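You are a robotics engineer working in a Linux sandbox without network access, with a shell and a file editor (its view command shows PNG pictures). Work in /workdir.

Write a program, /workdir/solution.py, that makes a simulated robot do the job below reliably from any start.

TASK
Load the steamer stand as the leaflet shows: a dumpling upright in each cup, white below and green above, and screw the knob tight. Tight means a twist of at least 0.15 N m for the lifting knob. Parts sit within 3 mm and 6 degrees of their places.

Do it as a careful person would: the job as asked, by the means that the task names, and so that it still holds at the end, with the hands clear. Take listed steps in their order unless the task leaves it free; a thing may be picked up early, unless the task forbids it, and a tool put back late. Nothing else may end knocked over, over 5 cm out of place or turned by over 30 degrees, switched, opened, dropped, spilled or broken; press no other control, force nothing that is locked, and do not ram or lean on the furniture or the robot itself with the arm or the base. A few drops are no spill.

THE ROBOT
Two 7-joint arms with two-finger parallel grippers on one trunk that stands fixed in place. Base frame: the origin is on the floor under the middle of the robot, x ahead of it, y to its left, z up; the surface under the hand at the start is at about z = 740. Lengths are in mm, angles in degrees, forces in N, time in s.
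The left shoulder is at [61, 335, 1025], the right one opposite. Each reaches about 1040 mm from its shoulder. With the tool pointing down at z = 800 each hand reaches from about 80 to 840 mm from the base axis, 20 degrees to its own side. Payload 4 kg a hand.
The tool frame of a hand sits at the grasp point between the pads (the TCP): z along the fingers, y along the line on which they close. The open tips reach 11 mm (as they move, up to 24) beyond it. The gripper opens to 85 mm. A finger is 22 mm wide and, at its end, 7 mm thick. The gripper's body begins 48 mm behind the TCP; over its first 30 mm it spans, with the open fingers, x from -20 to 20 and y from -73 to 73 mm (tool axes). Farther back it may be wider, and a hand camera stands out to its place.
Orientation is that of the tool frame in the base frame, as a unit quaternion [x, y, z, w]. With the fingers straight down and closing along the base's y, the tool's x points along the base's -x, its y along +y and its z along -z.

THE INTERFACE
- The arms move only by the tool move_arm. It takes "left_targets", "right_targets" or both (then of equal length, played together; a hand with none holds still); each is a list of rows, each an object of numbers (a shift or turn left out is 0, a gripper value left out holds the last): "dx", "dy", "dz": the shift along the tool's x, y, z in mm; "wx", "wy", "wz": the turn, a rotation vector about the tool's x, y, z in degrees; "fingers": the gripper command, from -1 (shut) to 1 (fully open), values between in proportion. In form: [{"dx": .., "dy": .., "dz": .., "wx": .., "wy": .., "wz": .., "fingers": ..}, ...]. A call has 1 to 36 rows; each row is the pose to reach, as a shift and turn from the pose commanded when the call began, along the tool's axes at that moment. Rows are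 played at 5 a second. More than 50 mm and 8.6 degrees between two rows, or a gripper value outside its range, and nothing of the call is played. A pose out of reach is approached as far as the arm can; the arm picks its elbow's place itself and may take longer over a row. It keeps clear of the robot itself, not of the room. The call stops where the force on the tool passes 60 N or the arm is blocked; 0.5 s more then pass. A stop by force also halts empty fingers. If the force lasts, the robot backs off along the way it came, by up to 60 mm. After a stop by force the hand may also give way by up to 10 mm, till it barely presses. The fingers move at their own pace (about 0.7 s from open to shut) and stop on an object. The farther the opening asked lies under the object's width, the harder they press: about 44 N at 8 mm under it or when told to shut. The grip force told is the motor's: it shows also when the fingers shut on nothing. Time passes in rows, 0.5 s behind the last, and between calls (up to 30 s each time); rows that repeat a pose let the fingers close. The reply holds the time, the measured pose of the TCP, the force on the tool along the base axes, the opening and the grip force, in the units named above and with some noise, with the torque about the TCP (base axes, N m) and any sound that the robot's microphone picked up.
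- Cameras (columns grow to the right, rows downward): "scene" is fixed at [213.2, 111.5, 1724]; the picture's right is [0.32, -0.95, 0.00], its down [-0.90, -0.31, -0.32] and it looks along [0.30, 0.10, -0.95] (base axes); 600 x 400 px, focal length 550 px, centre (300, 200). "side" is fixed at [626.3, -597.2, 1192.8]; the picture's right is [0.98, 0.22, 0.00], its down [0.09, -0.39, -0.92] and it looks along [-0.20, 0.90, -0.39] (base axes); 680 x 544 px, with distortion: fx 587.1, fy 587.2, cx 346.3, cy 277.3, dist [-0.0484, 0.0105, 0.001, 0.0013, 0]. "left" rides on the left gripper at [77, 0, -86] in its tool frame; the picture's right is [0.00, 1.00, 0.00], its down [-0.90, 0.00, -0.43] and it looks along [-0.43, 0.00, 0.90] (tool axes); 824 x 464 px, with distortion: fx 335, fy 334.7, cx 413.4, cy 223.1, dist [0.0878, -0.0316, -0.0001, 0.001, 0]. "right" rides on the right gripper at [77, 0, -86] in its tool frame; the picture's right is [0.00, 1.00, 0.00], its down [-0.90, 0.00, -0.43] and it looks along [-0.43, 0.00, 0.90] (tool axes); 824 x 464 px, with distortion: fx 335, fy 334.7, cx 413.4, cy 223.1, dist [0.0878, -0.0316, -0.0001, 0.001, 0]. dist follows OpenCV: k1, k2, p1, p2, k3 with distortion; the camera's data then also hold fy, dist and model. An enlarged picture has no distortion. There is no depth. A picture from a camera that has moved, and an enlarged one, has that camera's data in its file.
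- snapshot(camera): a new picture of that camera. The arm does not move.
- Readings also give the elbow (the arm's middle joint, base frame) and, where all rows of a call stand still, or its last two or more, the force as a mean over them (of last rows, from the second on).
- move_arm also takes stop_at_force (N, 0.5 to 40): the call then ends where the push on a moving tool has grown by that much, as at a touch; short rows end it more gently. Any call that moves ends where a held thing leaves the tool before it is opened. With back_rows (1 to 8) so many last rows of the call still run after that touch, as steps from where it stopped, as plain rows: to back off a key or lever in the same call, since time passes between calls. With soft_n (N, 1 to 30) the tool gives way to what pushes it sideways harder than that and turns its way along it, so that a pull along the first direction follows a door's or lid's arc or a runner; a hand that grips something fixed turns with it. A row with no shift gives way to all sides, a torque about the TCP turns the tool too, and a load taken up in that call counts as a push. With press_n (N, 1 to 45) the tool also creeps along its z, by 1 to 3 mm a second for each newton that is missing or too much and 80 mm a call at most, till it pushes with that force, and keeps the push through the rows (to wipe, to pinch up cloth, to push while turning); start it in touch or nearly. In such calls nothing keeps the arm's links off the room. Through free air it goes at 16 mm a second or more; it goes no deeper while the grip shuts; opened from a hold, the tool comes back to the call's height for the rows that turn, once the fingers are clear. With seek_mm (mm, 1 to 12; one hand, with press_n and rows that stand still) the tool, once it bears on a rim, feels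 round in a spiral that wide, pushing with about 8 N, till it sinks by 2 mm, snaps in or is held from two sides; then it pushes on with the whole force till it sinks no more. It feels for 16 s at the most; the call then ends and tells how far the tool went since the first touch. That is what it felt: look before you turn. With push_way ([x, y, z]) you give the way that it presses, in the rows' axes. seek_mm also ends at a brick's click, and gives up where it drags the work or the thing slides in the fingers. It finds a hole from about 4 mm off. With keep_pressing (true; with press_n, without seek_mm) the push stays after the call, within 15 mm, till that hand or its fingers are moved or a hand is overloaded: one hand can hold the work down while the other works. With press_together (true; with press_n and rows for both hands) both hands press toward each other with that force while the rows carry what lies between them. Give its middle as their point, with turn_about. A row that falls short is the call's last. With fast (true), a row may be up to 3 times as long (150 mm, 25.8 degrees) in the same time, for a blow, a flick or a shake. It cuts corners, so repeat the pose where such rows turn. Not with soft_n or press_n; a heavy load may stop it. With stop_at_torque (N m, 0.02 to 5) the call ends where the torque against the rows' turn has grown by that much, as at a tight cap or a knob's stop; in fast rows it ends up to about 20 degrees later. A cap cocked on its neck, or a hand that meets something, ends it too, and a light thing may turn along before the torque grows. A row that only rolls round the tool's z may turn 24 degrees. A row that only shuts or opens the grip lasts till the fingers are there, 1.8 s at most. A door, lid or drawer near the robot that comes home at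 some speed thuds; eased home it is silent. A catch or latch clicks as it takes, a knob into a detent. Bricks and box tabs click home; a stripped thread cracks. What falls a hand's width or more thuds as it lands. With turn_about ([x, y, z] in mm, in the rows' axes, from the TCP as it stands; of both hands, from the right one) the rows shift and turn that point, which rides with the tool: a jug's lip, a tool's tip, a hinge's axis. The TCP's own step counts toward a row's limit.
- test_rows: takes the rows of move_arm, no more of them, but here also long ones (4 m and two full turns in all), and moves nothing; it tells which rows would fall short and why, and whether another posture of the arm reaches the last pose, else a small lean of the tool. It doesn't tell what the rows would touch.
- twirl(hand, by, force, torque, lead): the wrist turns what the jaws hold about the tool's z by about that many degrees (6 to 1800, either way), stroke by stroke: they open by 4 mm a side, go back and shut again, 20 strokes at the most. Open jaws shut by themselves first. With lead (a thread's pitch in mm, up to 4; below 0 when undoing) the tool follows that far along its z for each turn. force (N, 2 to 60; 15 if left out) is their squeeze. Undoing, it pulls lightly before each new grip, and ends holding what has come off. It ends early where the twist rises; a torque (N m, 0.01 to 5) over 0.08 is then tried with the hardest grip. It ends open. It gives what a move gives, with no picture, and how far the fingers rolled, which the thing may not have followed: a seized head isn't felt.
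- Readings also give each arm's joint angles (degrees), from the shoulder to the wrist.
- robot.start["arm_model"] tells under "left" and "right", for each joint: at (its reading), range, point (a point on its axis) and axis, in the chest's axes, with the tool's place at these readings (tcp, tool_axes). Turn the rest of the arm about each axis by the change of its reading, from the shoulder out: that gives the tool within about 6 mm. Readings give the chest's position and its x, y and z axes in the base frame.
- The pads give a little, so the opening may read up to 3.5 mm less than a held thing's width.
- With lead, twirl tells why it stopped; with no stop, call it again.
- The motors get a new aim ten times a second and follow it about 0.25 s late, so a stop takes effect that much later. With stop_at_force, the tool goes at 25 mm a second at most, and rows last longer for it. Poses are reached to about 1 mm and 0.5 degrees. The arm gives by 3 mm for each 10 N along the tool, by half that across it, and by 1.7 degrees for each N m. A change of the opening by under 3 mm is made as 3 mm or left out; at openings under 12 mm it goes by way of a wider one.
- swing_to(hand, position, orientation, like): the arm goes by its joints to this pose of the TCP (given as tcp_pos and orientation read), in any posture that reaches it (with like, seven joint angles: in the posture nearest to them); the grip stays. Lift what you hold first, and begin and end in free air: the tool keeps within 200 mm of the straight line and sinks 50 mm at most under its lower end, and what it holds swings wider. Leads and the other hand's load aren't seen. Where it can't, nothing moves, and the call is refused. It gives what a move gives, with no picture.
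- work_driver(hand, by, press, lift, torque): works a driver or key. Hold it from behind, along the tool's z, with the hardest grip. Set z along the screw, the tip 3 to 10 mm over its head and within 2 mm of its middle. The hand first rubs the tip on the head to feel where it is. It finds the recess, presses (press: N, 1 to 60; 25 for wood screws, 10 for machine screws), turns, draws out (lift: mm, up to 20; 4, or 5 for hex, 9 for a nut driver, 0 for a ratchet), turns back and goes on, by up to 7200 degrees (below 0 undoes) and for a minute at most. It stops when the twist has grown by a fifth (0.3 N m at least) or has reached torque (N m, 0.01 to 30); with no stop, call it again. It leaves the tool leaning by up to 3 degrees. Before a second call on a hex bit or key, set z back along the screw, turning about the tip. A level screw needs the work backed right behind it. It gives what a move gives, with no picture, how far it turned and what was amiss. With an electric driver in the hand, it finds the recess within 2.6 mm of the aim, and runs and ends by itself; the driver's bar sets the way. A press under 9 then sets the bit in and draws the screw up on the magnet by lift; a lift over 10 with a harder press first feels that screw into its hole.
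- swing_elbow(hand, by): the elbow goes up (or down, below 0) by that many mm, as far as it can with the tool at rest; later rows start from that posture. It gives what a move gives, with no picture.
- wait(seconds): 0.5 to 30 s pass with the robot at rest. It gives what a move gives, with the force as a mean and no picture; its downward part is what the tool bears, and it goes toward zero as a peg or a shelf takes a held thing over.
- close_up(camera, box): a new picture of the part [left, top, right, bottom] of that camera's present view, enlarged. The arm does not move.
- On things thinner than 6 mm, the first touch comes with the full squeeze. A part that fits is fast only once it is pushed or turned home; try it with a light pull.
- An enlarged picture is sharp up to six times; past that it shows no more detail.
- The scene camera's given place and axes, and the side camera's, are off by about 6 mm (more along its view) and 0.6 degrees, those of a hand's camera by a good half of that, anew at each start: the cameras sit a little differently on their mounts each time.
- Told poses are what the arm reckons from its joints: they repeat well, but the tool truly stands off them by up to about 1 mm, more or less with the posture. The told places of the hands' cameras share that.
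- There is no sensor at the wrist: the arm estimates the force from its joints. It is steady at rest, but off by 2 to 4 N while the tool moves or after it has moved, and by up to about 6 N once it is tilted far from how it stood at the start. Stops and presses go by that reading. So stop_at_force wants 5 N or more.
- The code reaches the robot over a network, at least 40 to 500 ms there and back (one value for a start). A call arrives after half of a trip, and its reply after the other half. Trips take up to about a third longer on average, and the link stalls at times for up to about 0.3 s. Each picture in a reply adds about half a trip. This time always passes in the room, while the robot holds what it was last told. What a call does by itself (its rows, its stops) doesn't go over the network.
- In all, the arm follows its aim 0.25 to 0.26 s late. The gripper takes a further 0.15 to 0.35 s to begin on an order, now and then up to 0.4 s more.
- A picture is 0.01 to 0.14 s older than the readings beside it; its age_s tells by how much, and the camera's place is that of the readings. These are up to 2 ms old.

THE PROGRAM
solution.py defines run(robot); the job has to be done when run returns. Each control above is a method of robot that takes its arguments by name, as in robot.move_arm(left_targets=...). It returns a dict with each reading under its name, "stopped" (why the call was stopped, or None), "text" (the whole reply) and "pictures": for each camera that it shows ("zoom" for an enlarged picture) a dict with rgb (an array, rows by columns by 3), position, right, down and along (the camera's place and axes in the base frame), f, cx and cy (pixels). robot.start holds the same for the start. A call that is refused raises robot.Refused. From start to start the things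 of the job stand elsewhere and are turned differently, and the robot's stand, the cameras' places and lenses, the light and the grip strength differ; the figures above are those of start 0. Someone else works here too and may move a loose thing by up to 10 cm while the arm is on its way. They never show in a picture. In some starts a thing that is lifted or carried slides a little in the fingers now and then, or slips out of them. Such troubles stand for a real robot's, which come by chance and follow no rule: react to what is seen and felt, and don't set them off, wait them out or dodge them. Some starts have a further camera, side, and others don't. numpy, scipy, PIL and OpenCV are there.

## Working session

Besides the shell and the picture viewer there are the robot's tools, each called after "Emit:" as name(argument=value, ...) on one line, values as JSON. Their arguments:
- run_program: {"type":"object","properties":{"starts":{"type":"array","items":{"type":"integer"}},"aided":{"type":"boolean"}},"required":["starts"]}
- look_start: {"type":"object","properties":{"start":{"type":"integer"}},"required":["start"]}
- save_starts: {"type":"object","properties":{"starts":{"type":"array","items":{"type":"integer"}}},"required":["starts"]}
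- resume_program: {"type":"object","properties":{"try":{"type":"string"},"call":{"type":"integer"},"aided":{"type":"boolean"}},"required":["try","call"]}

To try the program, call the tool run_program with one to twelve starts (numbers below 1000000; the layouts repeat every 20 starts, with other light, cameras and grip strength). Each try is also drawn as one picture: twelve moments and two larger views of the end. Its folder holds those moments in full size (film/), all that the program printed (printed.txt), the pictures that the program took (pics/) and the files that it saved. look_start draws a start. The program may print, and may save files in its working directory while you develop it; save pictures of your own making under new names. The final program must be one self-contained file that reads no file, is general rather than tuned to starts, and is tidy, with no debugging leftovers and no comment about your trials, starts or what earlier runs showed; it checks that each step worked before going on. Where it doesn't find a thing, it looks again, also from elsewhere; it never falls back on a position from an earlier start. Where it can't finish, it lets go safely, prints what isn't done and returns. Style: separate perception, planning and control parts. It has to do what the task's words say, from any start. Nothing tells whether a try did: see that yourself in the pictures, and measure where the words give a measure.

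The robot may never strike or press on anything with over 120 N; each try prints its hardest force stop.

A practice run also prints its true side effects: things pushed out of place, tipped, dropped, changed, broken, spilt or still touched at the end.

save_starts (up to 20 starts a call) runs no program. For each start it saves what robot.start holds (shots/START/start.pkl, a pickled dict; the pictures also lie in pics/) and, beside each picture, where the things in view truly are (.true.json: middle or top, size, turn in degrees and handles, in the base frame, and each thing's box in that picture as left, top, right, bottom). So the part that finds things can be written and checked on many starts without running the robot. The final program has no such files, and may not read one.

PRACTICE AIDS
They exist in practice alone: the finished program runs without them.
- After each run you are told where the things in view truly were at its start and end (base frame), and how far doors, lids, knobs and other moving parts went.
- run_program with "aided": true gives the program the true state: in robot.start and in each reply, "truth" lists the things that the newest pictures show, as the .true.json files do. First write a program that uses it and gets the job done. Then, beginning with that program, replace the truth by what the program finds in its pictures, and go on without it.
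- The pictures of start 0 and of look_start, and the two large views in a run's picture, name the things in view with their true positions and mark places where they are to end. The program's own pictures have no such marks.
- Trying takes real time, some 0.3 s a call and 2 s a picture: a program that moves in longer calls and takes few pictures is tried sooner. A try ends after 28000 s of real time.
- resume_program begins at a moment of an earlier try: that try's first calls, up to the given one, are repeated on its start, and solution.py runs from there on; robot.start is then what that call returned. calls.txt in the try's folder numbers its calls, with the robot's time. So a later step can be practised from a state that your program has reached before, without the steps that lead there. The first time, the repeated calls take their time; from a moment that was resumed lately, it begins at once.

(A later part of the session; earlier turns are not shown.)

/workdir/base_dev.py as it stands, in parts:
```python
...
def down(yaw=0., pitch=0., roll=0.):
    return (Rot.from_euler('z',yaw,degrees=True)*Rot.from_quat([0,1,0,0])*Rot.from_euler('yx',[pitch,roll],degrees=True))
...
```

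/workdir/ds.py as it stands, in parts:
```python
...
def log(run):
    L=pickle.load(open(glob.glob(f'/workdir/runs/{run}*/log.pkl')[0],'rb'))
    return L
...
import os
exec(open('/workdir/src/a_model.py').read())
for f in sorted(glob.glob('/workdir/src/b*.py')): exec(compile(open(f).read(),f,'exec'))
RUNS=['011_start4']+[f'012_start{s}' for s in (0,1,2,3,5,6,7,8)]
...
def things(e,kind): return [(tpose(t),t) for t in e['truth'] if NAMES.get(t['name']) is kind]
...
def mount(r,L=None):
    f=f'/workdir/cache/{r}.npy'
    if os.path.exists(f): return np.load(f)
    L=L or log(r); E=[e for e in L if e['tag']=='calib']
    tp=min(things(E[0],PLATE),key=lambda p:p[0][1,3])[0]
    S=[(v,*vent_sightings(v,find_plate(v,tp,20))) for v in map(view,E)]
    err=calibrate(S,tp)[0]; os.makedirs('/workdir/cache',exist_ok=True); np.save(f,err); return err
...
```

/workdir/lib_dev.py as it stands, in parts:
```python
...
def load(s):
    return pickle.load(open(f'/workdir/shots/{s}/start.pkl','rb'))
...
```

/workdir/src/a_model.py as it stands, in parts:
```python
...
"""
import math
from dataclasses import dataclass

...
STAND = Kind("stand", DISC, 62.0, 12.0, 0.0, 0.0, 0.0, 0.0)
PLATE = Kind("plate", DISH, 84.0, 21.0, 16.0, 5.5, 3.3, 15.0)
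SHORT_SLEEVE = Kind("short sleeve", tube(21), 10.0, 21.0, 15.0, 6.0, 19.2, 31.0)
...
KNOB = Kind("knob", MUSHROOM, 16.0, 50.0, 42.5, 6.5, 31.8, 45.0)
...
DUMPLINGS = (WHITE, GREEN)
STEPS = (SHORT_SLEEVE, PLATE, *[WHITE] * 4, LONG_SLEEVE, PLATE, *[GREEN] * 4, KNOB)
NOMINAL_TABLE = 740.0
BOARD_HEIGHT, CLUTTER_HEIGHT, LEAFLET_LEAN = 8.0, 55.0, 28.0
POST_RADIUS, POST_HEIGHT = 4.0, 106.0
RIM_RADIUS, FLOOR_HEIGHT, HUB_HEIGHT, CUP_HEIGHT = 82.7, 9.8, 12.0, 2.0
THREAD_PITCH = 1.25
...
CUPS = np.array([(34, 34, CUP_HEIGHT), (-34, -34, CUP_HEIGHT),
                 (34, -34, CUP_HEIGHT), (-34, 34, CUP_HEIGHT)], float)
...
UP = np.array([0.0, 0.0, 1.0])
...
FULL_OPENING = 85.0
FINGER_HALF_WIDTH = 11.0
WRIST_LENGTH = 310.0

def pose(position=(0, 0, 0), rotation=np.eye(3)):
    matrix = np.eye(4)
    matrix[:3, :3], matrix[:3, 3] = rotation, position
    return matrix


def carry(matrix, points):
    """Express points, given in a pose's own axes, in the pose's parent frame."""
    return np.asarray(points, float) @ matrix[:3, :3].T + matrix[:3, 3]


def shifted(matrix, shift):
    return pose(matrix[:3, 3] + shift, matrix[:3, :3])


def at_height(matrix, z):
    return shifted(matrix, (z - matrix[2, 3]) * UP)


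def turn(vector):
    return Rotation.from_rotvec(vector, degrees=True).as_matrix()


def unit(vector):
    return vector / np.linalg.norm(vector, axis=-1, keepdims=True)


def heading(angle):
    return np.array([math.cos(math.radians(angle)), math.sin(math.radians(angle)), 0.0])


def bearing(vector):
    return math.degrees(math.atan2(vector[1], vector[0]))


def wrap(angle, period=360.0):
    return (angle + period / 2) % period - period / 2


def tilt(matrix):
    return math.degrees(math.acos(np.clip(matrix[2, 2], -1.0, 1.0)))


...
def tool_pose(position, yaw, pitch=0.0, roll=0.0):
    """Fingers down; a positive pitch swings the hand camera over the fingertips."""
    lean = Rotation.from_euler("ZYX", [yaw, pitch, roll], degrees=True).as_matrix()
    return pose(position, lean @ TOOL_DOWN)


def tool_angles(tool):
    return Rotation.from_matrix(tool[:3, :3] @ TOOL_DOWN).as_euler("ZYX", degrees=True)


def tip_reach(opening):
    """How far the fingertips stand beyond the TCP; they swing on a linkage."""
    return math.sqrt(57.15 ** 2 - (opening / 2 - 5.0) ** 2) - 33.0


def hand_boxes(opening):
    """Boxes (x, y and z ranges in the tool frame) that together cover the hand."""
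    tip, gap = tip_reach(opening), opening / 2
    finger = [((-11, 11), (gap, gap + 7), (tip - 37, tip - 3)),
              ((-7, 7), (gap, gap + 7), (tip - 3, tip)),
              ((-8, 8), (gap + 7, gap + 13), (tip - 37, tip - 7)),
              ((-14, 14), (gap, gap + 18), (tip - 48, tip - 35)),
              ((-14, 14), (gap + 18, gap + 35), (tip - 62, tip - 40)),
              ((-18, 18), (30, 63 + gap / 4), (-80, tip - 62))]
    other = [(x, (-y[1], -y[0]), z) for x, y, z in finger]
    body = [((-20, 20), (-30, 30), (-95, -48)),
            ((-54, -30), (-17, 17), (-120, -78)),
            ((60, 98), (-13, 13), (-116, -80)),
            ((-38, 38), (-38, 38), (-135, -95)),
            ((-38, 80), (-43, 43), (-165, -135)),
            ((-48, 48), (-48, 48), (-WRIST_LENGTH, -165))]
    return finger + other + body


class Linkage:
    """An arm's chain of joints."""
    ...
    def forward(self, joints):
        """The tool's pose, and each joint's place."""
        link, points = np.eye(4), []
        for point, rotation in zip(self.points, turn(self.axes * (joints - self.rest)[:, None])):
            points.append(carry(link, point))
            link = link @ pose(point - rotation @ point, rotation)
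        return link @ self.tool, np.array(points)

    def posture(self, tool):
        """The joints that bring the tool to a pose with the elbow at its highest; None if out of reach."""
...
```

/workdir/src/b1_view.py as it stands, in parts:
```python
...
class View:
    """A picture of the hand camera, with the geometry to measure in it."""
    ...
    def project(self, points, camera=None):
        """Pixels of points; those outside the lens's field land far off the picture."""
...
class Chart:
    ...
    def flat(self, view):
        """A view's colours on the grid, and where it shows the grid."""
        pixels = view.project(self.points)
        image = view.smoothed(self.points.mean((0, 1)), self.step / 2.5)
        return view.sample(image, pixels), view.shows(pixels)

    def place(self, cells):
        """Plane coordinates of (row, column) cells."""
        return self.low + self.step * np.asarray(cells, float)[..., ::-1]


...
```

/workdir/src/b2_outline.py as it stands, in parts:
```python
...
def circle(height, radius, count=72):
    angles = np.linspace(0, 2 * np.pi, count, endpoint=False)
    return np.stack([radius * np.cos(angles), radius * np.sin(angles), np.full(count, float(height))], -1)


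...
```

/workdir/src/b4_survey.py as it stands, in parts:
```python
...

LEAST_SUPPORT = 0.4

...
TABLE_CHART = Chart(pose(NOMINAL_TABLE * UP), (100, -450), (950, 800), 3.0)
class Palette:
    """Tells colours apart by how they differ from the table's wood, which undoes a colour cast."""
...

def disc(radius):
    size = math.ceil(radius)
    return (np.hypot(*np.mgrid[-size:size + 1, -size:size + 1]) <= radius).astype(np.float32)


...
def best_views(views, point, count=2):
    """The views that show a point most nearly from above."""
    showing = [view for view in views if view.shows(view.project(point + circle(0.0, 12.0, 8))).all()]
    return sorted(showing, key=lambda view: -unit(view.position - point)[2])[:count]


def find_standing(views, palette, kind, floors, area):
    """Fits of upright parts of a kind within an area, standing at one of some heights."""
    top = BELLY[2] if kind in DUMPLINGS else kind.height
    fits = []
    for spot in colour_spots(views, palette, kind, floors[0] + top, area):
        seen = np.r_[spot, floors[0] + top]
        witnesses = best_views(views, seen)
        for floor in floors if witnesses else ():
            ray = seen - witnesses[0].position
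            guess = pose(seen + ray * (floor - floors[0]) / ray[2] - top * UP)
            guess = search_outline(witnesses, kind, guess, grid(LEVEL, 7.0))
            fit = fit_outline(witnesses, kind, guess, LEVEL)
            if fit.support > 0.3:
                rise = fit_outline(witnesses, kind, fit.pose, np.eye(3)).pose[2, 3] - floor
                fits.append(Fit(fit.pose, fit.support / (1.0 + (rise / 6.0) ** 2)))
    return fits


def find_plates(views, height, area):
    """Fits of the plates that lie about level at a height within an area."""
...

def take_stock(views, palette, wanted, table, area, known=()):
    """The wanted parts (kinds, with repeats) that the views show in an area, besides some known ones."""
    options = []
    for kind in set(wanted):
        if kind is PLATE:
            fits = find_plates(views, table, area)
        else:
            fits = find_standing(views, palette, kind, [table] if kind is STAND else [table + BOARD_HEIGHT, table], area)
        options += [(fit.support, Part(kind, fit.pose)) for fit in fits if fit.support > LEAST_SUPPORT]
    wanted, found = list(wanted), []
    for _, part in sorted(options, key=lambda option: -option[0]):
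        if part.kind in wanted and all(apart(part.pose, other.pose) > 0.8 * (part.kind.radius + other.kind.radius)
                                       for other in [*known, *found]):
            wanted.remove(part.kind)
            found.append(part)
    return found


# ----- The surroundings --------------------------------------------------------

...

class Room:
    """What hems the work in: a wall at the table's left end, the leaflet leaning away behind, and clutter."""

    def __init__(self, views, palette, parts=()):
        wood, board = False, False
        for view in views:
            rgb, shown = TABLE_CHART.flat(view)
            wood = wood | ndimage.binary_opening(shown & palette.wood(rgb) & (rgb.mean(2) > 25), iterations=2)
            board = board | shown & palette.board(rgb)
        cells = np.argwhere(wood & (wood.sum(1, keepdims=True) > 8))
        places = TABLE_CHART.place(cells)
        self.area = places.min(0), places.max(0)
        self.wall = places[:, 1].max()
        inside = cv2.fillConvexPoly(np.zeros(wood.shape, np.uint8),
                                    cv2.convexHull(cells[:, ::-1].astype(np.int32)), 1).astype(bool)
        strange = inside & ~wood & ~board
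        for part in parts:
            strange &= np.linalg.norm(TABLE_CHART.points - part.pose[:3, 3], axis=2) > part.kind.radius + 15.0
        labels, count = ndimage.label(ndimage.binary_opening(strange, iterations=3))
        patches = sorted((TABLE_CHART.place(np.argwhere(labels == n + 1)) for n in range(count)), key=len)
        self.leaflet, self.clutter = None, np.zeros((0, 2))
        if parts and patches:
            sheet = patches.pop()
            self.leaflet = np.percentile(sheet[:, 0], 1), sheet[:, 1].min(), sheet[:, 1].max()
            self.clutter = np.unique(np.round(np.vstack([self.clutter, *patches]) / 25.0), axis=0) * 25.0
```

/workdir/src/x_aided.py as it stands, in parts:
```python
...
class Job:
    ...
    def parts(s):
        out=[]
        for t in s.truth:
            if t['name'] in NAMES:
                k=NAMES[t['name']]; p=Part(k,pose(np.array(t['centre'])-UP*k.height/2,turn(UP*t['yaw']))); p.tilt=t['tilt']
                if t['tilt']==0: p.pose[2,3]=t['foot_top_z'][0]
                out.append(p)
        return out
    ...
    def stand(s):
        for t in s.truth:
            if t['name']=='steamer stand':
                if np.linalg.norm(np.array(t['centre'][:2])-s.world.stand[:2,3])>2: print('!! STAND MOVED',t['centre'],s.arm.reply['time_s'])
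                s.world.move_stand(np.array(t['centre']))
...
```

View /workdir/pics/m.png

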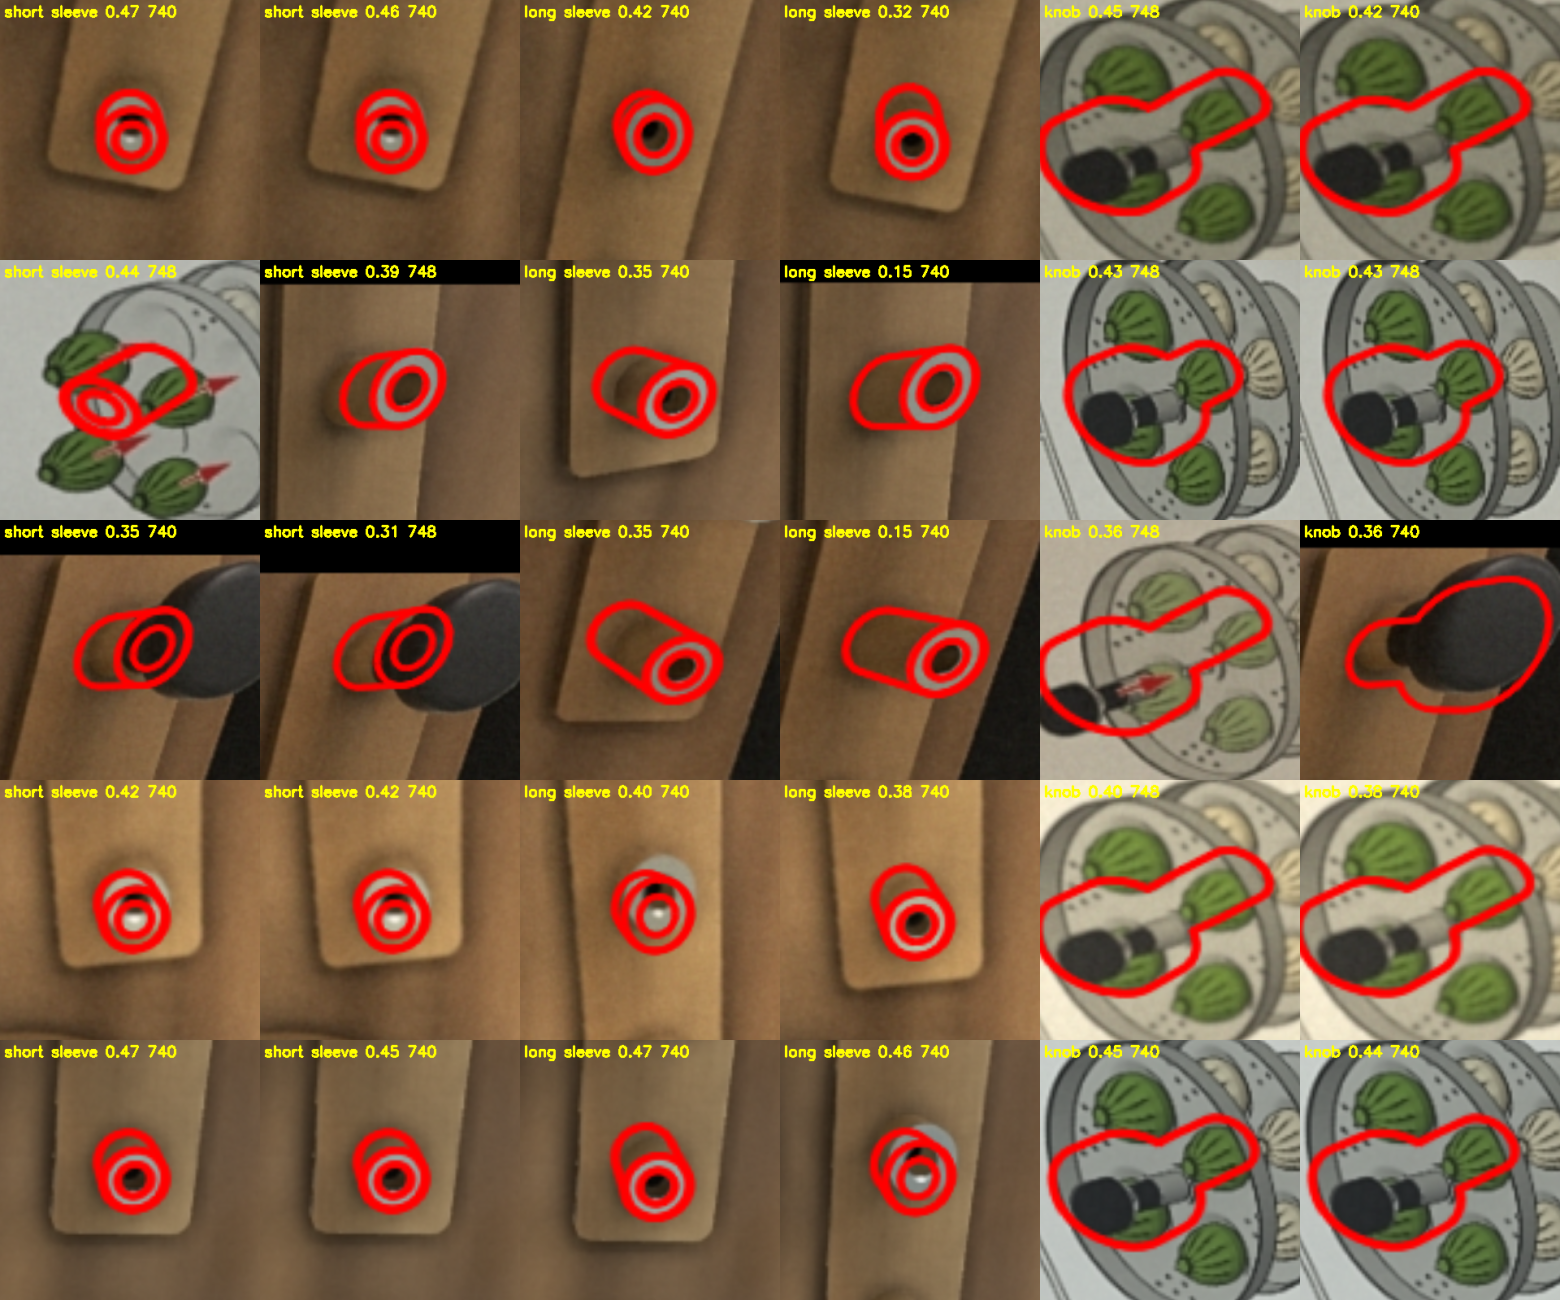

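```bash
cd /workdir && python - <<'EOF'
p='src/b4_survey.py'; s=open(p).read()
i=s.index('# ----- The surroundings')
s=s[:i].rstrip()+'\n'
j=s.index('def disc(radius)')
room='''class Room:
    """The table, and what hems it in: a wall at its left end, the leaflet leaning away at the back, clutter."""

    def __init__(self, views, palette):
        wood, board = False, False
        for view in views:
            rgb, shown = TABLE_CHART.flat(view)
            wood = wood | ndimage.binary_opening(shown & palette.wood(rgb) & (rgb.mean(2) > 25), iterations=2)
            board = board | shown & palette.board(rgb)
        cells = np.argwhere(wood & (wood.sum(1, keepdims=True) > 8))
        places = TABLE_CHART.place(cells)
        self.area, self.wall = (places.min(0), places.max(0)), places[:, 1].max()
        hull = cv2.convexHull(cells[:, ::-1].astype(np.int32))
        top = cv2.fillConvexPoly(np.zeros(wood.shape, np.uint8), hull, 1).astype(bool)
        labels, count = ndimage.label(ndimage.binary_opening(top & ~wood & ~board, iterations=3))
        patches = [TABLE_CHART.place(np.argwhere(labels == n + 1)) for n in range(count)]
        sheet = max(patches, key=lambda patch: len(patch) * (patch[:, 0].max() > self.area[1][0] - 100.0))
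        rows = np.unique(sheet[:, 1])
        front = np.array([sheet[sheet[:, 1] == y, 0].min() for y in rows])
        self.leaflet_foot = np.median(front) - 6.0
        self.leaflet_span = rows[front < self.leaflet_foot + 30.0][[0, -1]]
        others = np.vstack([np.zeros((0, 2))] + [patch for patch in patches if patch is not sheet])
        self.covered = np.unique(np.round(others / 20.0), axis=0) * 20.0
        self.clutter = np.zeros((0, 2))

    def explain(self, parts):
        """Count as clutter whatever covers the table and is not one of these parts."""
        unexplained = np.all([np.linalg.norm(self.covered - part.pose[:2, 3], axis=1) > part.kind.radius + 30.0
                              for part in parts], axis=0)
        self.clutter = self.covered[unexplained]

    def on_leaflet(self, point):
        return point[0] > self.leaflet_foot and self.leaflet_span[0] - 60.0 < point[1] < self.leaflet_span[1] + 60.0


'''
s=s[:j]+room+s[j:]
s=s.replace("def find_standing(views, palette, kind, floors, area):","def find_standing(views, palette, room, kind, floors):")
s=s.replace("of a kind within an area, standing","of a kind on the table, standing")
s=s.replace("floors[0] + top, area):","floors[0] + top, room.area):")
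s=s.replace("        witnesses = best_views(views, seen)\n","        witnesses = [] if room.on_leaflet(spot) else best_views(views, seen)\n")
s=s.replace("def take_stock(views, palette, wanted, table, area, known=()):","def take_stock(views, palette, room, table, wanted, known=()):")
s=s.replace("that the views show in an area, besides","that the views show on the table, besides")
s=s.replace("find_plates(views, table, area)","find_plates(views, table, room.area)")
s=s.replace("fits = find_standing(views, palette, kind, [table] if kind is STAND else [table + BOARD_HEIGHT, table], area)",
"floors = [table] if kind is STAND else [table + BOARD_HEIGHT, table]\n            fits = find_standing(views, palette, room, kind, floors)")
s=s.replace("LEAST_SUPPORT = 0.4","LEAST_SUPPORT = 0.38")
open(p,'w').write(s)
p='src/a_model.py'; s=open(p).read()
s=s.replace("FINGER_HALF_WIDTH = 11.0\n","CAMERA, GAZE = np.array([77.0, 0.0, -86.0]), np.array([-0.25, 0.0, 0.97])\n")
s=s.replace("((-48, 48), (-48, 48), (-WRIST_LENGTH, -165))]","((-48, 48), (-48, 48), (-240, -165)),\n            ((-58, 58), (-58, 58), (-WRIST_LENGTH, -240))]")
open(p,'w').write(s)
EOF
cat > t11.py <<'EOF'
from ds import *
import time, lib_dev as l
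for r in RUNS:
    L=log(r); err=mount(r,L); E=[e for e in L if e['tag']=='scan']; V=[view(e,err) for e in E]
    st=l.load(int(r.split('start')[1])); T=pose(st['left_tcp_pos'],Rotation.from_quat(st['left_orientation']).as_matrix())
    v0=View(st['pictures']['left'],T,85,np.eye(4)); pal=Palette(v0)
    t=time.time(); room=Room(V,pal)
    F=take_stock(V,pal,room,740,(STAND,)+STEPS)
    room.explain(F)
    print(r,len(F),max(round(min(np.linalg.norm(f.pose[:3,3]-p[:3,3]) for e in E for p,_ in things(e,f.kind)),1) for f in F),f'{time.time()-t:.1f}s',room.leaflet_foot,room.leaflet_span,len(room.clutter),room.clutter[room.clutter[:,1]>room.wall-690].tolist())
for s in range(20):
    st=l.load(s); T=pose(st['left_tcp_pos'],Rotation.from_quat(st['left_orientation']).as_matrix())
    v0=View(st['pictures']['left'],T,85,np.eye(4)); room=Room([v0],Palette(v0)); print(s,room.wall,room.leaflet_foot,room.leaflet_span,room.area, st['left_tcp_pos'],st['right_tcp_pos'])
EOF
python t11.py
```

```text
011_start4 14 2.6 6.5s 646.0 [-81. 339.] 49 [[600.0, 520.0], [820.0, 480.0], [820.0, 500.0], [840.0, 480.0]]
012_start0 14 0.8 6.8s 643.0 [-48. 378.] 41 []
012_start1 14 0.6 7.1s 634.0 [ 81. 504.] 44 []
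012_start2 14 1.6 7.4s 535.0 [  0. 420.] 1 [[200.0, 480.0]]
012_start3 14 1.6 7.3s 601.0 [-51. 372.] 49 [[320.0, 520.0], [340.0, 520.0], [360.0, 520.0]]
012_start5 14 1.6 8.3s 541.0 [-18. 405.] 49 []
012_start6 14 1.1 6.9s 592.0 [-81. 342.] 46 [[500.0, 520.0], [540.0, 520.0], [560.0, 500.0]]
012_start7 14 1.9 6.1s 646.0 [ 60. 483.] 34 []
012_start8 14 1.7 6.9s 637.0 [-63. 360.] 46 []
0 516.0 637.0 [-63. 372.] (array([ 325., -132.]), array([838., 516.])) [450.7, 435.9, 1034.3] [374.1, -39.6, 1036.3]
1 615.0 634.0 [-63. 504.] (array([ 301., -258.]), array([847., 615.])) [435.0, 451.4, 1105.3] [512.5, -475.3, 1030.5]
2 561.0 529.0 [-27. 420.] (array([ 328., -144.]), array([733., 561.])) [458.1, 427.8, 1075.5] [375.9, 10.3, 1047.2]
3 513.0 604.0 [-84. 366.] (array([ 355., -228.]), array([796., 513.])) [485.1, 397.7, 1090.8] [375.5, -18.7, 1110.2]
4 510.0 655.0 [-117.  330.] (array([ 313., -288.]), array([856., 510.])) [448.3, 438.2, 1126.2] [376.1, -12.8, 1079.9]
5 513.0 544.0 [ 51. 402.] (array([346.,  21.]), array([745., 513.])) [469.0, 415.8, 1009.4] [376.3, 7.8, 991.3]
6 513.0 589.0 [-90. 345.] (array([ 313., -330.]), array([784., 513.])) [450.4, 367.4, 1130.5] [372.3, -48.0, 1118.1]
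7 618.0 643.0 [ 39. 486.] (array([ 295., -249.]), array([838., 618.])) [414.5, 470.5, 1115.3] [376.2, 9.2, 1043.2]
8 510.0 640.0 [-75. 363.] (array([ 319., -363.]), array([847., 510.])) [449.9, 304.4, 1073.9] [451.1, -88.6, 1068.1]
9 513.0 628.0 [-96. 360.] (array([ 367., -288.]), array([838., 513.])) [496.2, 346.4, 1068.4] [453.0, -78.3, 1042.1]
10 510.0 541.0 [-75. 381.] (array([ 382., -165.]), array([742., 510.])) [518.0, 408.0, 1114.7] [373.6, -44.8, 1043.0]
11 513.0 655.0 [-42. 405.] (array([ 367., -249.]), array([847., 513.])) [495.7, 383.4, 1063.9] [529.8, -122.9, 1029.7]
12 516.0 646.0 [-93. 363.] (array([ 313., -393.]), array([850., 516.])) [448.1, 307.4, 1108.6] [484.2, -543.3, 1028.8]
13 516.0 547.0 [-81. 363.] (array([ 304., -345.]), array([748., 516.])) [438.4, 321.0, 1117.5] [376.7, 4.4, 1060.2]
14 615.0 541.0 [ 36. 474.] (array([ 199., -201.]), array([736., 615.])) [331.9, 506.4, 1112.9] [374.9, 27.8, 1054.1]
15 507.0 529.0 [-81. 369.] (array([ 289., -120.]), array([739., 507.])) [418.4, 430.1, 1070.3] [375.6, -11.5, 1056.1]
16 516.0 550.0 [ -9. 327.] (array([328., -42.]), array([742., 516.])) [457.6, 428.9, 1070.7] [374.5, -38.9, 1045.8]
17 516.0 595.0 [-66. 378.] (array([ 316., -162.]), array([787., 516.])) [447.1, 439.7, 1075.9] [373.9, -41.4, 1057.8]
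18 513.0 649.0 [-51. 393.] (array([ 364., -312.]), array([847., 513.])) [497.3, 381.9, 1119.7] [537.8, -77.4, 1024.8]
19 504.0 535.0 [-96. 357.] (array([ 253., -174.]), array([742., 504.])) [379.1, 389.5, 1039.7] [376.0, -21.8, 1110.7]
```

```bash
cd /workdir && python - <<'EOF'
p='src/b4_survey.py'; s=open(p).read()
s=s.replace("[patch for patch in patches if patch is not sheet])","[patch for patch in patches if patch is not sheet and len(patch) > 400])")
s=s.replace("part.kind.radius + 30.0","part.kind.radius + 45.0")
open(p,'w').write(s)
EOF
cp src/c_plan.py cache/c_plan_old.py; cp src/d_control.py cache/d_control_old.py; mv src/x_aided.py cache/x_aided_old.py
cat > src/c_plan.py <<'EOF'


# =============================================================================
# Planning
# =============================================================================


class Mishap(Exception):
    """Something did not go as planned; the step may be tried anew."""


@dataclass
class Load:
    """A part in the fingers, and its pose in the tool frame."""
    part: Part
    held: np.ndarray

    @property
    def points(self):
        kind = self.part.kind
        return carry(self.held, np.vstack([circle(height, kind.radius, 16) for height in (0.0, kind.height)]))


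class World:
    """What is known about the table: where things stand and what to keep off."""

    def __init__(self, room):
        self.room, self.table = room, NOMINAL_TABLE
        self.stand, self.loose, self.fitted = None, [], []

    @property
    def top_plate(self):
        return next((part for part in reversed(self.fitted) if part.kind is PLATE), None)

    @property
    def post_top(self):
        return self.table + POST_HEIGHT

    def place_for(self, kind):
        """Where the next part, of a given kind, is to stand."""
        if kind in DUMPLINGS:
            return carry(self.top_plate.pose, CUPS[sum(part.kind is kind for part in self.fitted)])
        column = sum(HUB_HEIGHT if part.kind is PLATE else part.kind.height
                     for part in self.fitted if part.kind not in DUMPLINGS)
        return self.stand.pose[:3, 3] + (STAND.height + column) * UP

    def move_stand(self, motion):
        for part in [self.stand, *self.fitted]:
            part.pose = motion @ part.pose

    def obstacles(self, but=None):
        """Upright rings (x, y, inner radius, outer radius, top) round all things but one."""
        rings = [(*self.stand.pose[:2, 3], 0.0, POST_RADIUS, self.post_top)]
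        rings += [(x, y, 0.0, 25.0, self.table + CLUTTER_HEIGHT) for x, y in self.room.clutter]
        for part in [self.stand, *self.loose, *self.fitted]:
            if part is not but:
                kind, (x, y, z) = part.kind, part.middle
                lean = math.sin(math.radians(tilt(part.pose)))
                radius = kind.radius + lean * max(kind.height / 2 - kind.radius / 2, 0.0)
                top = z + kind.height / 2 * abs(part.pose[2, 2]) + lean * kind.radius
                rings.append((x, y, RIM_RADIUS - 1.5 if kind is PLATE else 0.0, radius, top))
        return np.array(rings)


@functools.lru_cache(maxsize=None)
def hand_points(opening):
    """Points on the hand's surface, in the tool frame; densest at the fingertips."""
    clouds = []
    for box in hand_boxes(opening):
        step = 5.0 if box[2][1] > -20 else 9.0 if box[2][1] > -90 else 30.0
        axes = [np.linspace(a, b, math.ceil((b - a) / step) + 1) for a, b in box]
        cloud = np.stack(np.meshgrid(*axes), -1).reshape(-1, 3)
        clouds.append(cloud[np.any((cloud == cloud.min(0)) | (cloud == cloud.max(0)), axis=1)])
    return np.vstack(clouds)


class Planner:
    """Chooses hand poses and ways that the arm reaches and that keep it off other things."""

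    REACH = (272.0, 700.0)
    WRIST_TURN = 145.0
    ROOMY = 12.0
    PITCHES = (0, 10, -10, 20, -20, 30, -30)
    YAWS = np.arange(0.0, 360.0, 15.0)

    def __init__(self, world, linkage):
        self.world, self.linkage = world, linkage

    # ----- Reach and clearance -----

    @property
    def travel_height(self):
        """Height at which fingertips and loads pass over everything."""
        knob_on = any(part.kind is KNOB for part in self.world.fitted)
        return self.world.post_top + 24.0 + knob_on * KNOB.height

    def wrist_offset(self, tool):
        return tool[:3, 3] - WRIST_LENGTH * tool[:3, 2] - self.linkage.shoulder

    def wrist_turn(self, tool):
        """The last joint's angle off the middle of its range, with the elbow up."""
        return wrap(bearing(self.wrist_offset(tool)) + 180.0 - tool_angles(tool)[0])

    def strain(self, tool):
        """By how much a pose lies outside the arm's comfortable range; 0 inside."""
        distance = np.linalg.norm(self.wrist_offset(tool))
        return (max(self.REACH[0] - distance, distance - self.REACH[1], 0.0)
                + max(abs(self.wrist_turn(tool)) - self.WRIST_TURN, 0.0))

    def room_gaps(self, points):
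        """How far points keep from the leaflet (along x) and from the wall (along y)."""
        room = self.world.room
        x, y, z = points.T
        before = room.leaflet_foot + (z - self.world.table) * math.tan(math.radians(LEAFLET_LEAN)) - x
        beside = np.maximum(room.leaflet_span[0] - y, y - room.leaflet_span[1])
        return np.array([np.maximum(before, beside).min(), room.wall - y.max()])

    def clearance(self, tool, opening, rings):
        points = carry(tool, hand_points(opening))
        gap = self.room_gaps(points).min()
        points = points[points[:, 2] < self.world.post_top + self.ROOMY]
        rings = rings[np.linalg.norm(rings[:, :2] - tool[:2, 3], axis=1) < rings[:, 3] + 170.0]
        if not len(points) or not len(rings):
            return gap
        radial = np.linalg.norm(points[:, None, :2] - rings[:, :2], axis=2)
        across = np.maximum(radial - rings[:, 3], np.where(rings[:, 2] > 0, rings[:, 2] - radial, -99))
        above = points[:, 2:] - rings[:, 4]
        outside = np.hypot(np.maximum(across, 0), np.maximum(above, 0))
        return min(gap, (outside + np.minimum(np.maximum(across, above), 0)).min())

    def cost(self, tool, opening, rings):
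        """Cost of coming straight down to a pose from the travel height."""
        strain = max(self.strain(tool), self.strain(at_height(tool, self.travel_height + 50.0)))
        if strain > 40.0:
            return 1000.0 + strain
        gap = self.clearance(tool, opening, rings)
        return (3.0 * strain + max(self.ROOMY - gap, 0.0) + 10.0 * max(3.0 - gap, 0.0)
                + abs(self.wrist_turn(tool)) / 100.0)

    # ----- Ways through free air -----

    def shortfall(self, tool, body):
        """By how much a body that rides on the tool is too near the leaflet or the wall, or too low to travel."""
        points = carry(tool, body)
        return np.maximum(np.r_[20.0 - self.room_gaps(points), self.travel_height - points[:, 2].min()], 0.0)

    def raised(self, tool, body):
        return shifted(tool, self.shortfall(tool, body)[2] * UP)

    def cleared(self, tool, body):
        tool = self.raised(tool, body)
        return shifted(tool, -self.shortfall(tool, body) * (1, 1, 0))

    def route(self, joints, goal, body, depth=0):
        """Stations (tool pose, joints) by which the arm swings to a goal, clear of everything."""
        last = self.linkage.posture(goal)
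        if last is None or depth > 5:
            raise Mishap("the arm finds no way there")
        path = [self.linkage.forward(joints + (last - joints) * share)[0] for share in np.linspace(0, 1, 17)]
        lacks = np.array([self.shortfall(tool, body) for tool in path])
        excess = (lacks - np.maximum(lacks[0], lacks[-1]) - (3.0, 3.0, 6.0)).max(1)
        if excess.max() < 0.0:
            return [(goal, last)]
        worst = np.argmax(excess)
        via = shifted(path[worst], (lacks[worst] + 15.0 * (lacks[worst] > 0)) * (-1, -1, 1))
        first = self.route(joints, via, body, depth + 1)
        return first + self.route(first[-1][1], goal, body, depth + 1)

    # ----- Places to look from -----

    def viewpoint(self, spot, wrist_turn, pitch, height):
        """A tool pose, some height over a spot, from which the camera looks at that spot."""
        tool = tool_pose(spot + height * UP, bearing(spot - self.linkage.shoulder) + 180.0 - wrist_turn, pitch)
        camera, gaze = carry(tool, CAMERA), tool[:3, :3] @ GAZE
        seen = camera + gaze * (spot[2] - camera[2]) / gaze[2]
        return self.cleared(shifted(tool, spot - seen), hand_points(FULL_OPENING))

    def viewpoints(self, spot, choices):
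        """Those of some (wrist turn, pitch, height) viewpoints that the arm reaches with ease."""
        return [tool for tool in (self.viewpoint(spot, *choice) for choice in choices) if self.strain(tool) < 15.0]

    def scan(self, attempt):
        """Tool poses from which the camera sees the whole of the work, from the wall onwards."""
        x, height = ((420.0, 215.0), (350.0, 260.0), (470.0, 190.0))[attempt % 3]
        tools = [tool_pose((x, self.world.room.wall - back, self.world.table + height), 90.0)
                 for back in np.arange(80.0, 700.0, 140.0) + 35.0 * (attempt % 3)]
        return [tool for tool in tools if self.strain(tool) < 30.0]

    def peek(self, tool, body):
        """A pose like one over the stand, moved aside so that a held plate does not hide the stand."""
        post = self.world.stand.pose[:3, 3]
        options = []
        for swing in (0, 20, -20, 40, -40, 60, -60, 90, -90, 120, -120):
            turned = pose(post, turn(swing * UP)) @ pose(-post) @ tool
            aside = shifted(turned, 150.0 * unit((post - turned[:3, 3]) * (1, 1, 0)))
            options.append((self.strain(aside) + self.shortfall(aside, body)[:2].sum() + abs(swing) / 20.0, aside))
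        return self.cleared(min(options, key=lambda option: option[0])[1], body)

    # ----- Grasps, and poses that set a part down -----

    @staticmethod
    def pinch(kind, spot, yaw, pitch):
        """The tool pose whose pads meet at a spot."""
        tool = tool_pose(spot, yaw, pitch)
        return shifted(tool, -tool[:3, 2] * (tip_reach(kind.width) - kind.pinch_depth))

    def best_pinch(self, kind, spot, pitch, rings):
        tools = [self.pinch(kind, spot, yaw, pitch) for yaw in self.YAWS]
        return min(((self.cost(tool, kind.opening, rings), tool) for tool in tools), key=lambda option: option[0])

    def rim_pinch(self, plate, side, flipped):
        """The tool pose that pinches a plate's rim; side is an angle in the plate's own axes."""
        spot = RIM_RADIUS * heading(side) + PLATE.pinch_height * UP
        return plate @ self.pinch(PLATE, spot, side + (90.0 if flipped else -90.0), 0.0)

    def plate_goals(self, place):
        """The poses in which a plate is right: square to the robot, or to the plate below."""
        below = self.world.top_plate
        yaw = 0.0 if below is None else bearing(below.pose[:3, 0])
        return [pose(place, turn((yaw + quarter) * UP)) for quarter in (0, 90, 180, 270)]

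    def release_place(self, kind, place):
        """The place at which a part is let go: the hand cannot follow the short sleeve all the way down."""
        return place + 25.0 * (kind is SHORT_SLEEVE) * UP

    def grasp(self, part, place):
        """The tool pose that takes an upright part so that it can also be stood at a place."""
        kind, rings, options = part.kind, self.world.obstacles(but=part), []
        if kind is PLATE:
            for quarter, offset, flipped in itertools.product((0, 90, 180, 270), (0.0, 22.5, 45.0), (False, True)):
                side = quarter + (offset if flipped else -offset)
                take = self.rim_pinch(part.pose, side, flipped)
                put = min(self.cost(self.rim_pinch(goal, side, flipped), kind.opening, rings)
                          + self.plate_swing(part.pose, goal) for goal in self.plate_goals(place))
                options.append((self.cost(take, kind.opening, rings) + put + (offset == 0.0), take))
        for pitch in self.PITCHES if kind is not PLATE else ():
            penalty = 0.3 * abs(pitch) + (2.0 if pitch < 0 else 0.0)
            if not options or penalty < min(cost for cost, _ in options):
                take = self.best_pinch(kind, carry(part.pose, kind.pinch_height * UP), pitch, rings)
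                put = self.best_pinch(kind, self.release_place(kind, place) + kind.pinch_height * UP, pitch, rings)
                options.append((take[0] + put[0] + penalty, take[1]))
        return min(options, key=lambda option: option[0])[1]

    @staticmethod
    def plate_swing(start, goal):
        return abs(wrap(bearing(goal[:3, 0]) - bearing(start[:3, 0]))) / 60.0

    def setting(self, load, place):
        """The pose in which a load best stands upright at a place."""
        kind, rings = load.part.kind, self.world.obstacles(but=load.part)
        grip = np.linalg.inv(load.held)
        if kind is PLATE:
            return min(self.plate_goals(place), key=lambda goal: self.plate_swing(load.part.pose, goal)
                       + self.cost(goal @ grip, kind.opening, rings))
        lift = self.release_place(kind, place) - place
        goals = [pose(place, turn((yaw - tool_angles(grip)[0]) * UP)) for yaw in self.YAWS]
        return min(goals, key=lambda goal: self.cost(shifted(goal @ grip, lift), kind.opening, rings))

    def lowest_on_post(self, tool, kind):
        """A pose, raised till the hand's body clears the post that rises between the fingers."""
        while self.clearance(tool, kind.width, self.world.obstacles()[:1]) < 2.0 and tool[2, 3] < self.travel_height:
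            tool = shifted(tool, UP)
        return tool
EOF
cat > src/d_control.py <<'EOF'


# =============================================================================
# Control
# =============================================================================


class Arm:
    """One arm, moved by absolute tool poses."""

    MAX_ROWS, ROW_TURN = 35, 4.0

    def __init__(self, robot, side):
        self.robot, self.side, self.reply = robot, side, robot.start
        self.linkage = Linkage(robot.start, side)

    def reading(self, name):
        return self.reply[f"{self.side}_{name}"]

    @property
    def pose(self):
        return pose(self.reading("tcp_pos"), Rotation.from_quat(self.reading("orientation")).as_matrix())

    @property
    def joints(self):
        return np.array(self.reading("joint angles"))

    @property
    def width(self):
        return self.reading("width")

    @property
    def squeeze(self):
        return self.reading("grasp_force")

    def _done(self, reply):
        self.reply = reply
        return reply["stopped"]

    def _rows(self, rows, **options):
        return self._done(self.robot.move_arm(**{f"{self.side}_targets": rows}, **options))

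    def move(self, target, step=20.0, **options):
        """Go straight to a pose by steps of some length; tell why the arm stopped early, if it did."""
        change = np.linalg.inv(self.pose) @ target
        shift, twist = change[:3, 3], Rotation.from_matrix(change[:3, :3]).as_rotvec(degrees=True)
        count = math.ceil(max(np.linalg.norm(shift) / step, np.linalg.norm(twist) / self.ROW_TURN, 1.0))
        shares = np.arange(1, min(count, self.MAX_ROWS) + 1) / count
        rows = [dict(zip(("dx", "dy", "dz", "wx", "wy", "wz"), (share * np.r_[shift, twist]).tolist()))
                for share in np.r_[shares, shares[-1]]]
        stopped = self._rows(rows, **options)
        return stopped if stopped or count <= self.MAX_ROWS else self.move(target, step, **options)

    def swing(self, target, joints):
        """Go by the joints to a pose in a given posture; tell why the arm stopped early, if it did."""
        orientation = Rotation.from_matrix(target[:3, :3]).as_quat().tolist()
        try:
            return self._done(self.robot.swing_to(hand=self.side, position=target[:3, 3].tolist(),
                                                  orientation=orientation, like=joints.tolist()))
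        except self.robot.Refused as refusal:
            return f"the move was refused ({refusal})"

    def grip(self, opening):
        command = float(np.clip(2 * opening / FULL_OPENING - 1, -1, 1))
        for _ in range(3):
            if not self._rows([{"fingers": command}] * 2):
                break
        self._done(self.robot.wait(seconds=0.5))

    def seek(self, force, radius):
        """Feel round for a hole under the tool, pressing straight down."""
        return self._rows([{}] * 3, press_n=force, seek_mm=radius, push_way=(-UP @ self.pose[:3, :3]).tolist())

    def twirl(self, angle, torque):
        return self._done(self.robot.twirl(hand=self.side, by=angle, force=15, torque=torque, lead=THREAD_PITCH))


class Eye:
    """The camera on an arm's hand."""

    def __init__(self, robot, arm):
        self.robot, self.arm, self.mount_error = robot, arm, np.eye(4)
        self.first = self._view(robot.start["pictures"][arm.side])
        self.mount = np.linalg.inv(arm.pose) @ self.first.told

    def _view(self, picture):
        return View(picture, self.arm.pose, self.arm.width, self.mount_error)

    def look(self):
        return self._view(self.robot.snapshot(camera=self.arm.side)["pictures"][self.arm.side])

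    def look_closely(self, point, zoom=2.5):
        size = np.array(self.first.rgb.shape[1::-1])
        pixel = self.first.project(point, self.arm.pose @ self.mount @ self.mount_error)
        corner = np.clip(pixel - size / zoom / 2, 0, size - size / zoom)
        reply = self.robot.close_up(camera=self.arm.side, box=np.r_[corner, corner + size / zoom].tolist())
        return self._view(reply["pictures"]["zoom"])
EOF
python - <<'EOF'
p='/workdir/src/a_model.py'; s=open(p).read()
s=s.replace("import math\n","import functools\nimport itertools\nimport math\n")
open(p,'w').write(s)
EOF
python - <<'EOF'
import pickle
L=pickle.load(open('/workdir/runs/012_start1/log.pkl','rb'))
e=[e for e in L if e['tag']=='calibzoom'][0]; print({k:(v if k!='rgb' else v.shape) for k,v in e['pic'].items()}); print(e['state'])
EOF
ls /workdir/runs/012_start1/pics | head -5; ls /workdir/runs/012_start1/pics | wc -l
```

```text
{'position': array([422. ,  -4.3, 975.8]), 'right': array([-1.    , -0.0032,  0.0019]), 'down': array([-0.0021,  0.9027,  0.4301]), 'along': array([-0.0032,  0.4301, -0.9027]), 'f': 509.7, 'cx': 414.1, 'cy': 329.3, 'age_s': 0.024, 'rgb': (586104,)}
{'stopped': None, 'time_s': 22.4, 'left_tcp_pos': [422.0, 72.7, 890.2], 'left_orientation': [0.708, -0.706, -0.001, 0.001], 'left_contact_force': [0.5, -0.1, -1.9], 'left_wrist_torque': [0.07, -0.05, 0.05], 'left_width': 85.1, 'left_grasp_force': 0.1, 'left_joint angles': [24.3, 29.4, -15.9, 100.0, 9.7, 52.1, 45.7], 'left_elbow': [249.1, 251.0, 1391.9], 'right_tcp_pos': [512.5, -475.2, 1030.5], 'right_orientation': [0.001, 1.0, 0.0, 0.0], 'right_contact_force': [0.3, -2.7, -0.3], 'right_wrist_torque': [0.41, 0.03, -0.04], 'right_width': 85.1, 'right_grasp_force': 0.1, 'right_joint angles': [14.3, 29.4, 53.3, 80.6, -23.5, 81.5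, -141.3], 'right_elbow': [267.1, -286.1, 1389.2], "left joints allow a turn about the tool's z of": [180.0, -290.0], 'chest position': [0.0, -0.1, 1024.7], 'chest axes': [[1.0, 0.0, 0.0], [0.0, 1.0, 0.0], [0.0, 0.0, 1.0]]}
000_left.json
000_left.png
000_right.json
000_right.png
000_scene.json
218
```

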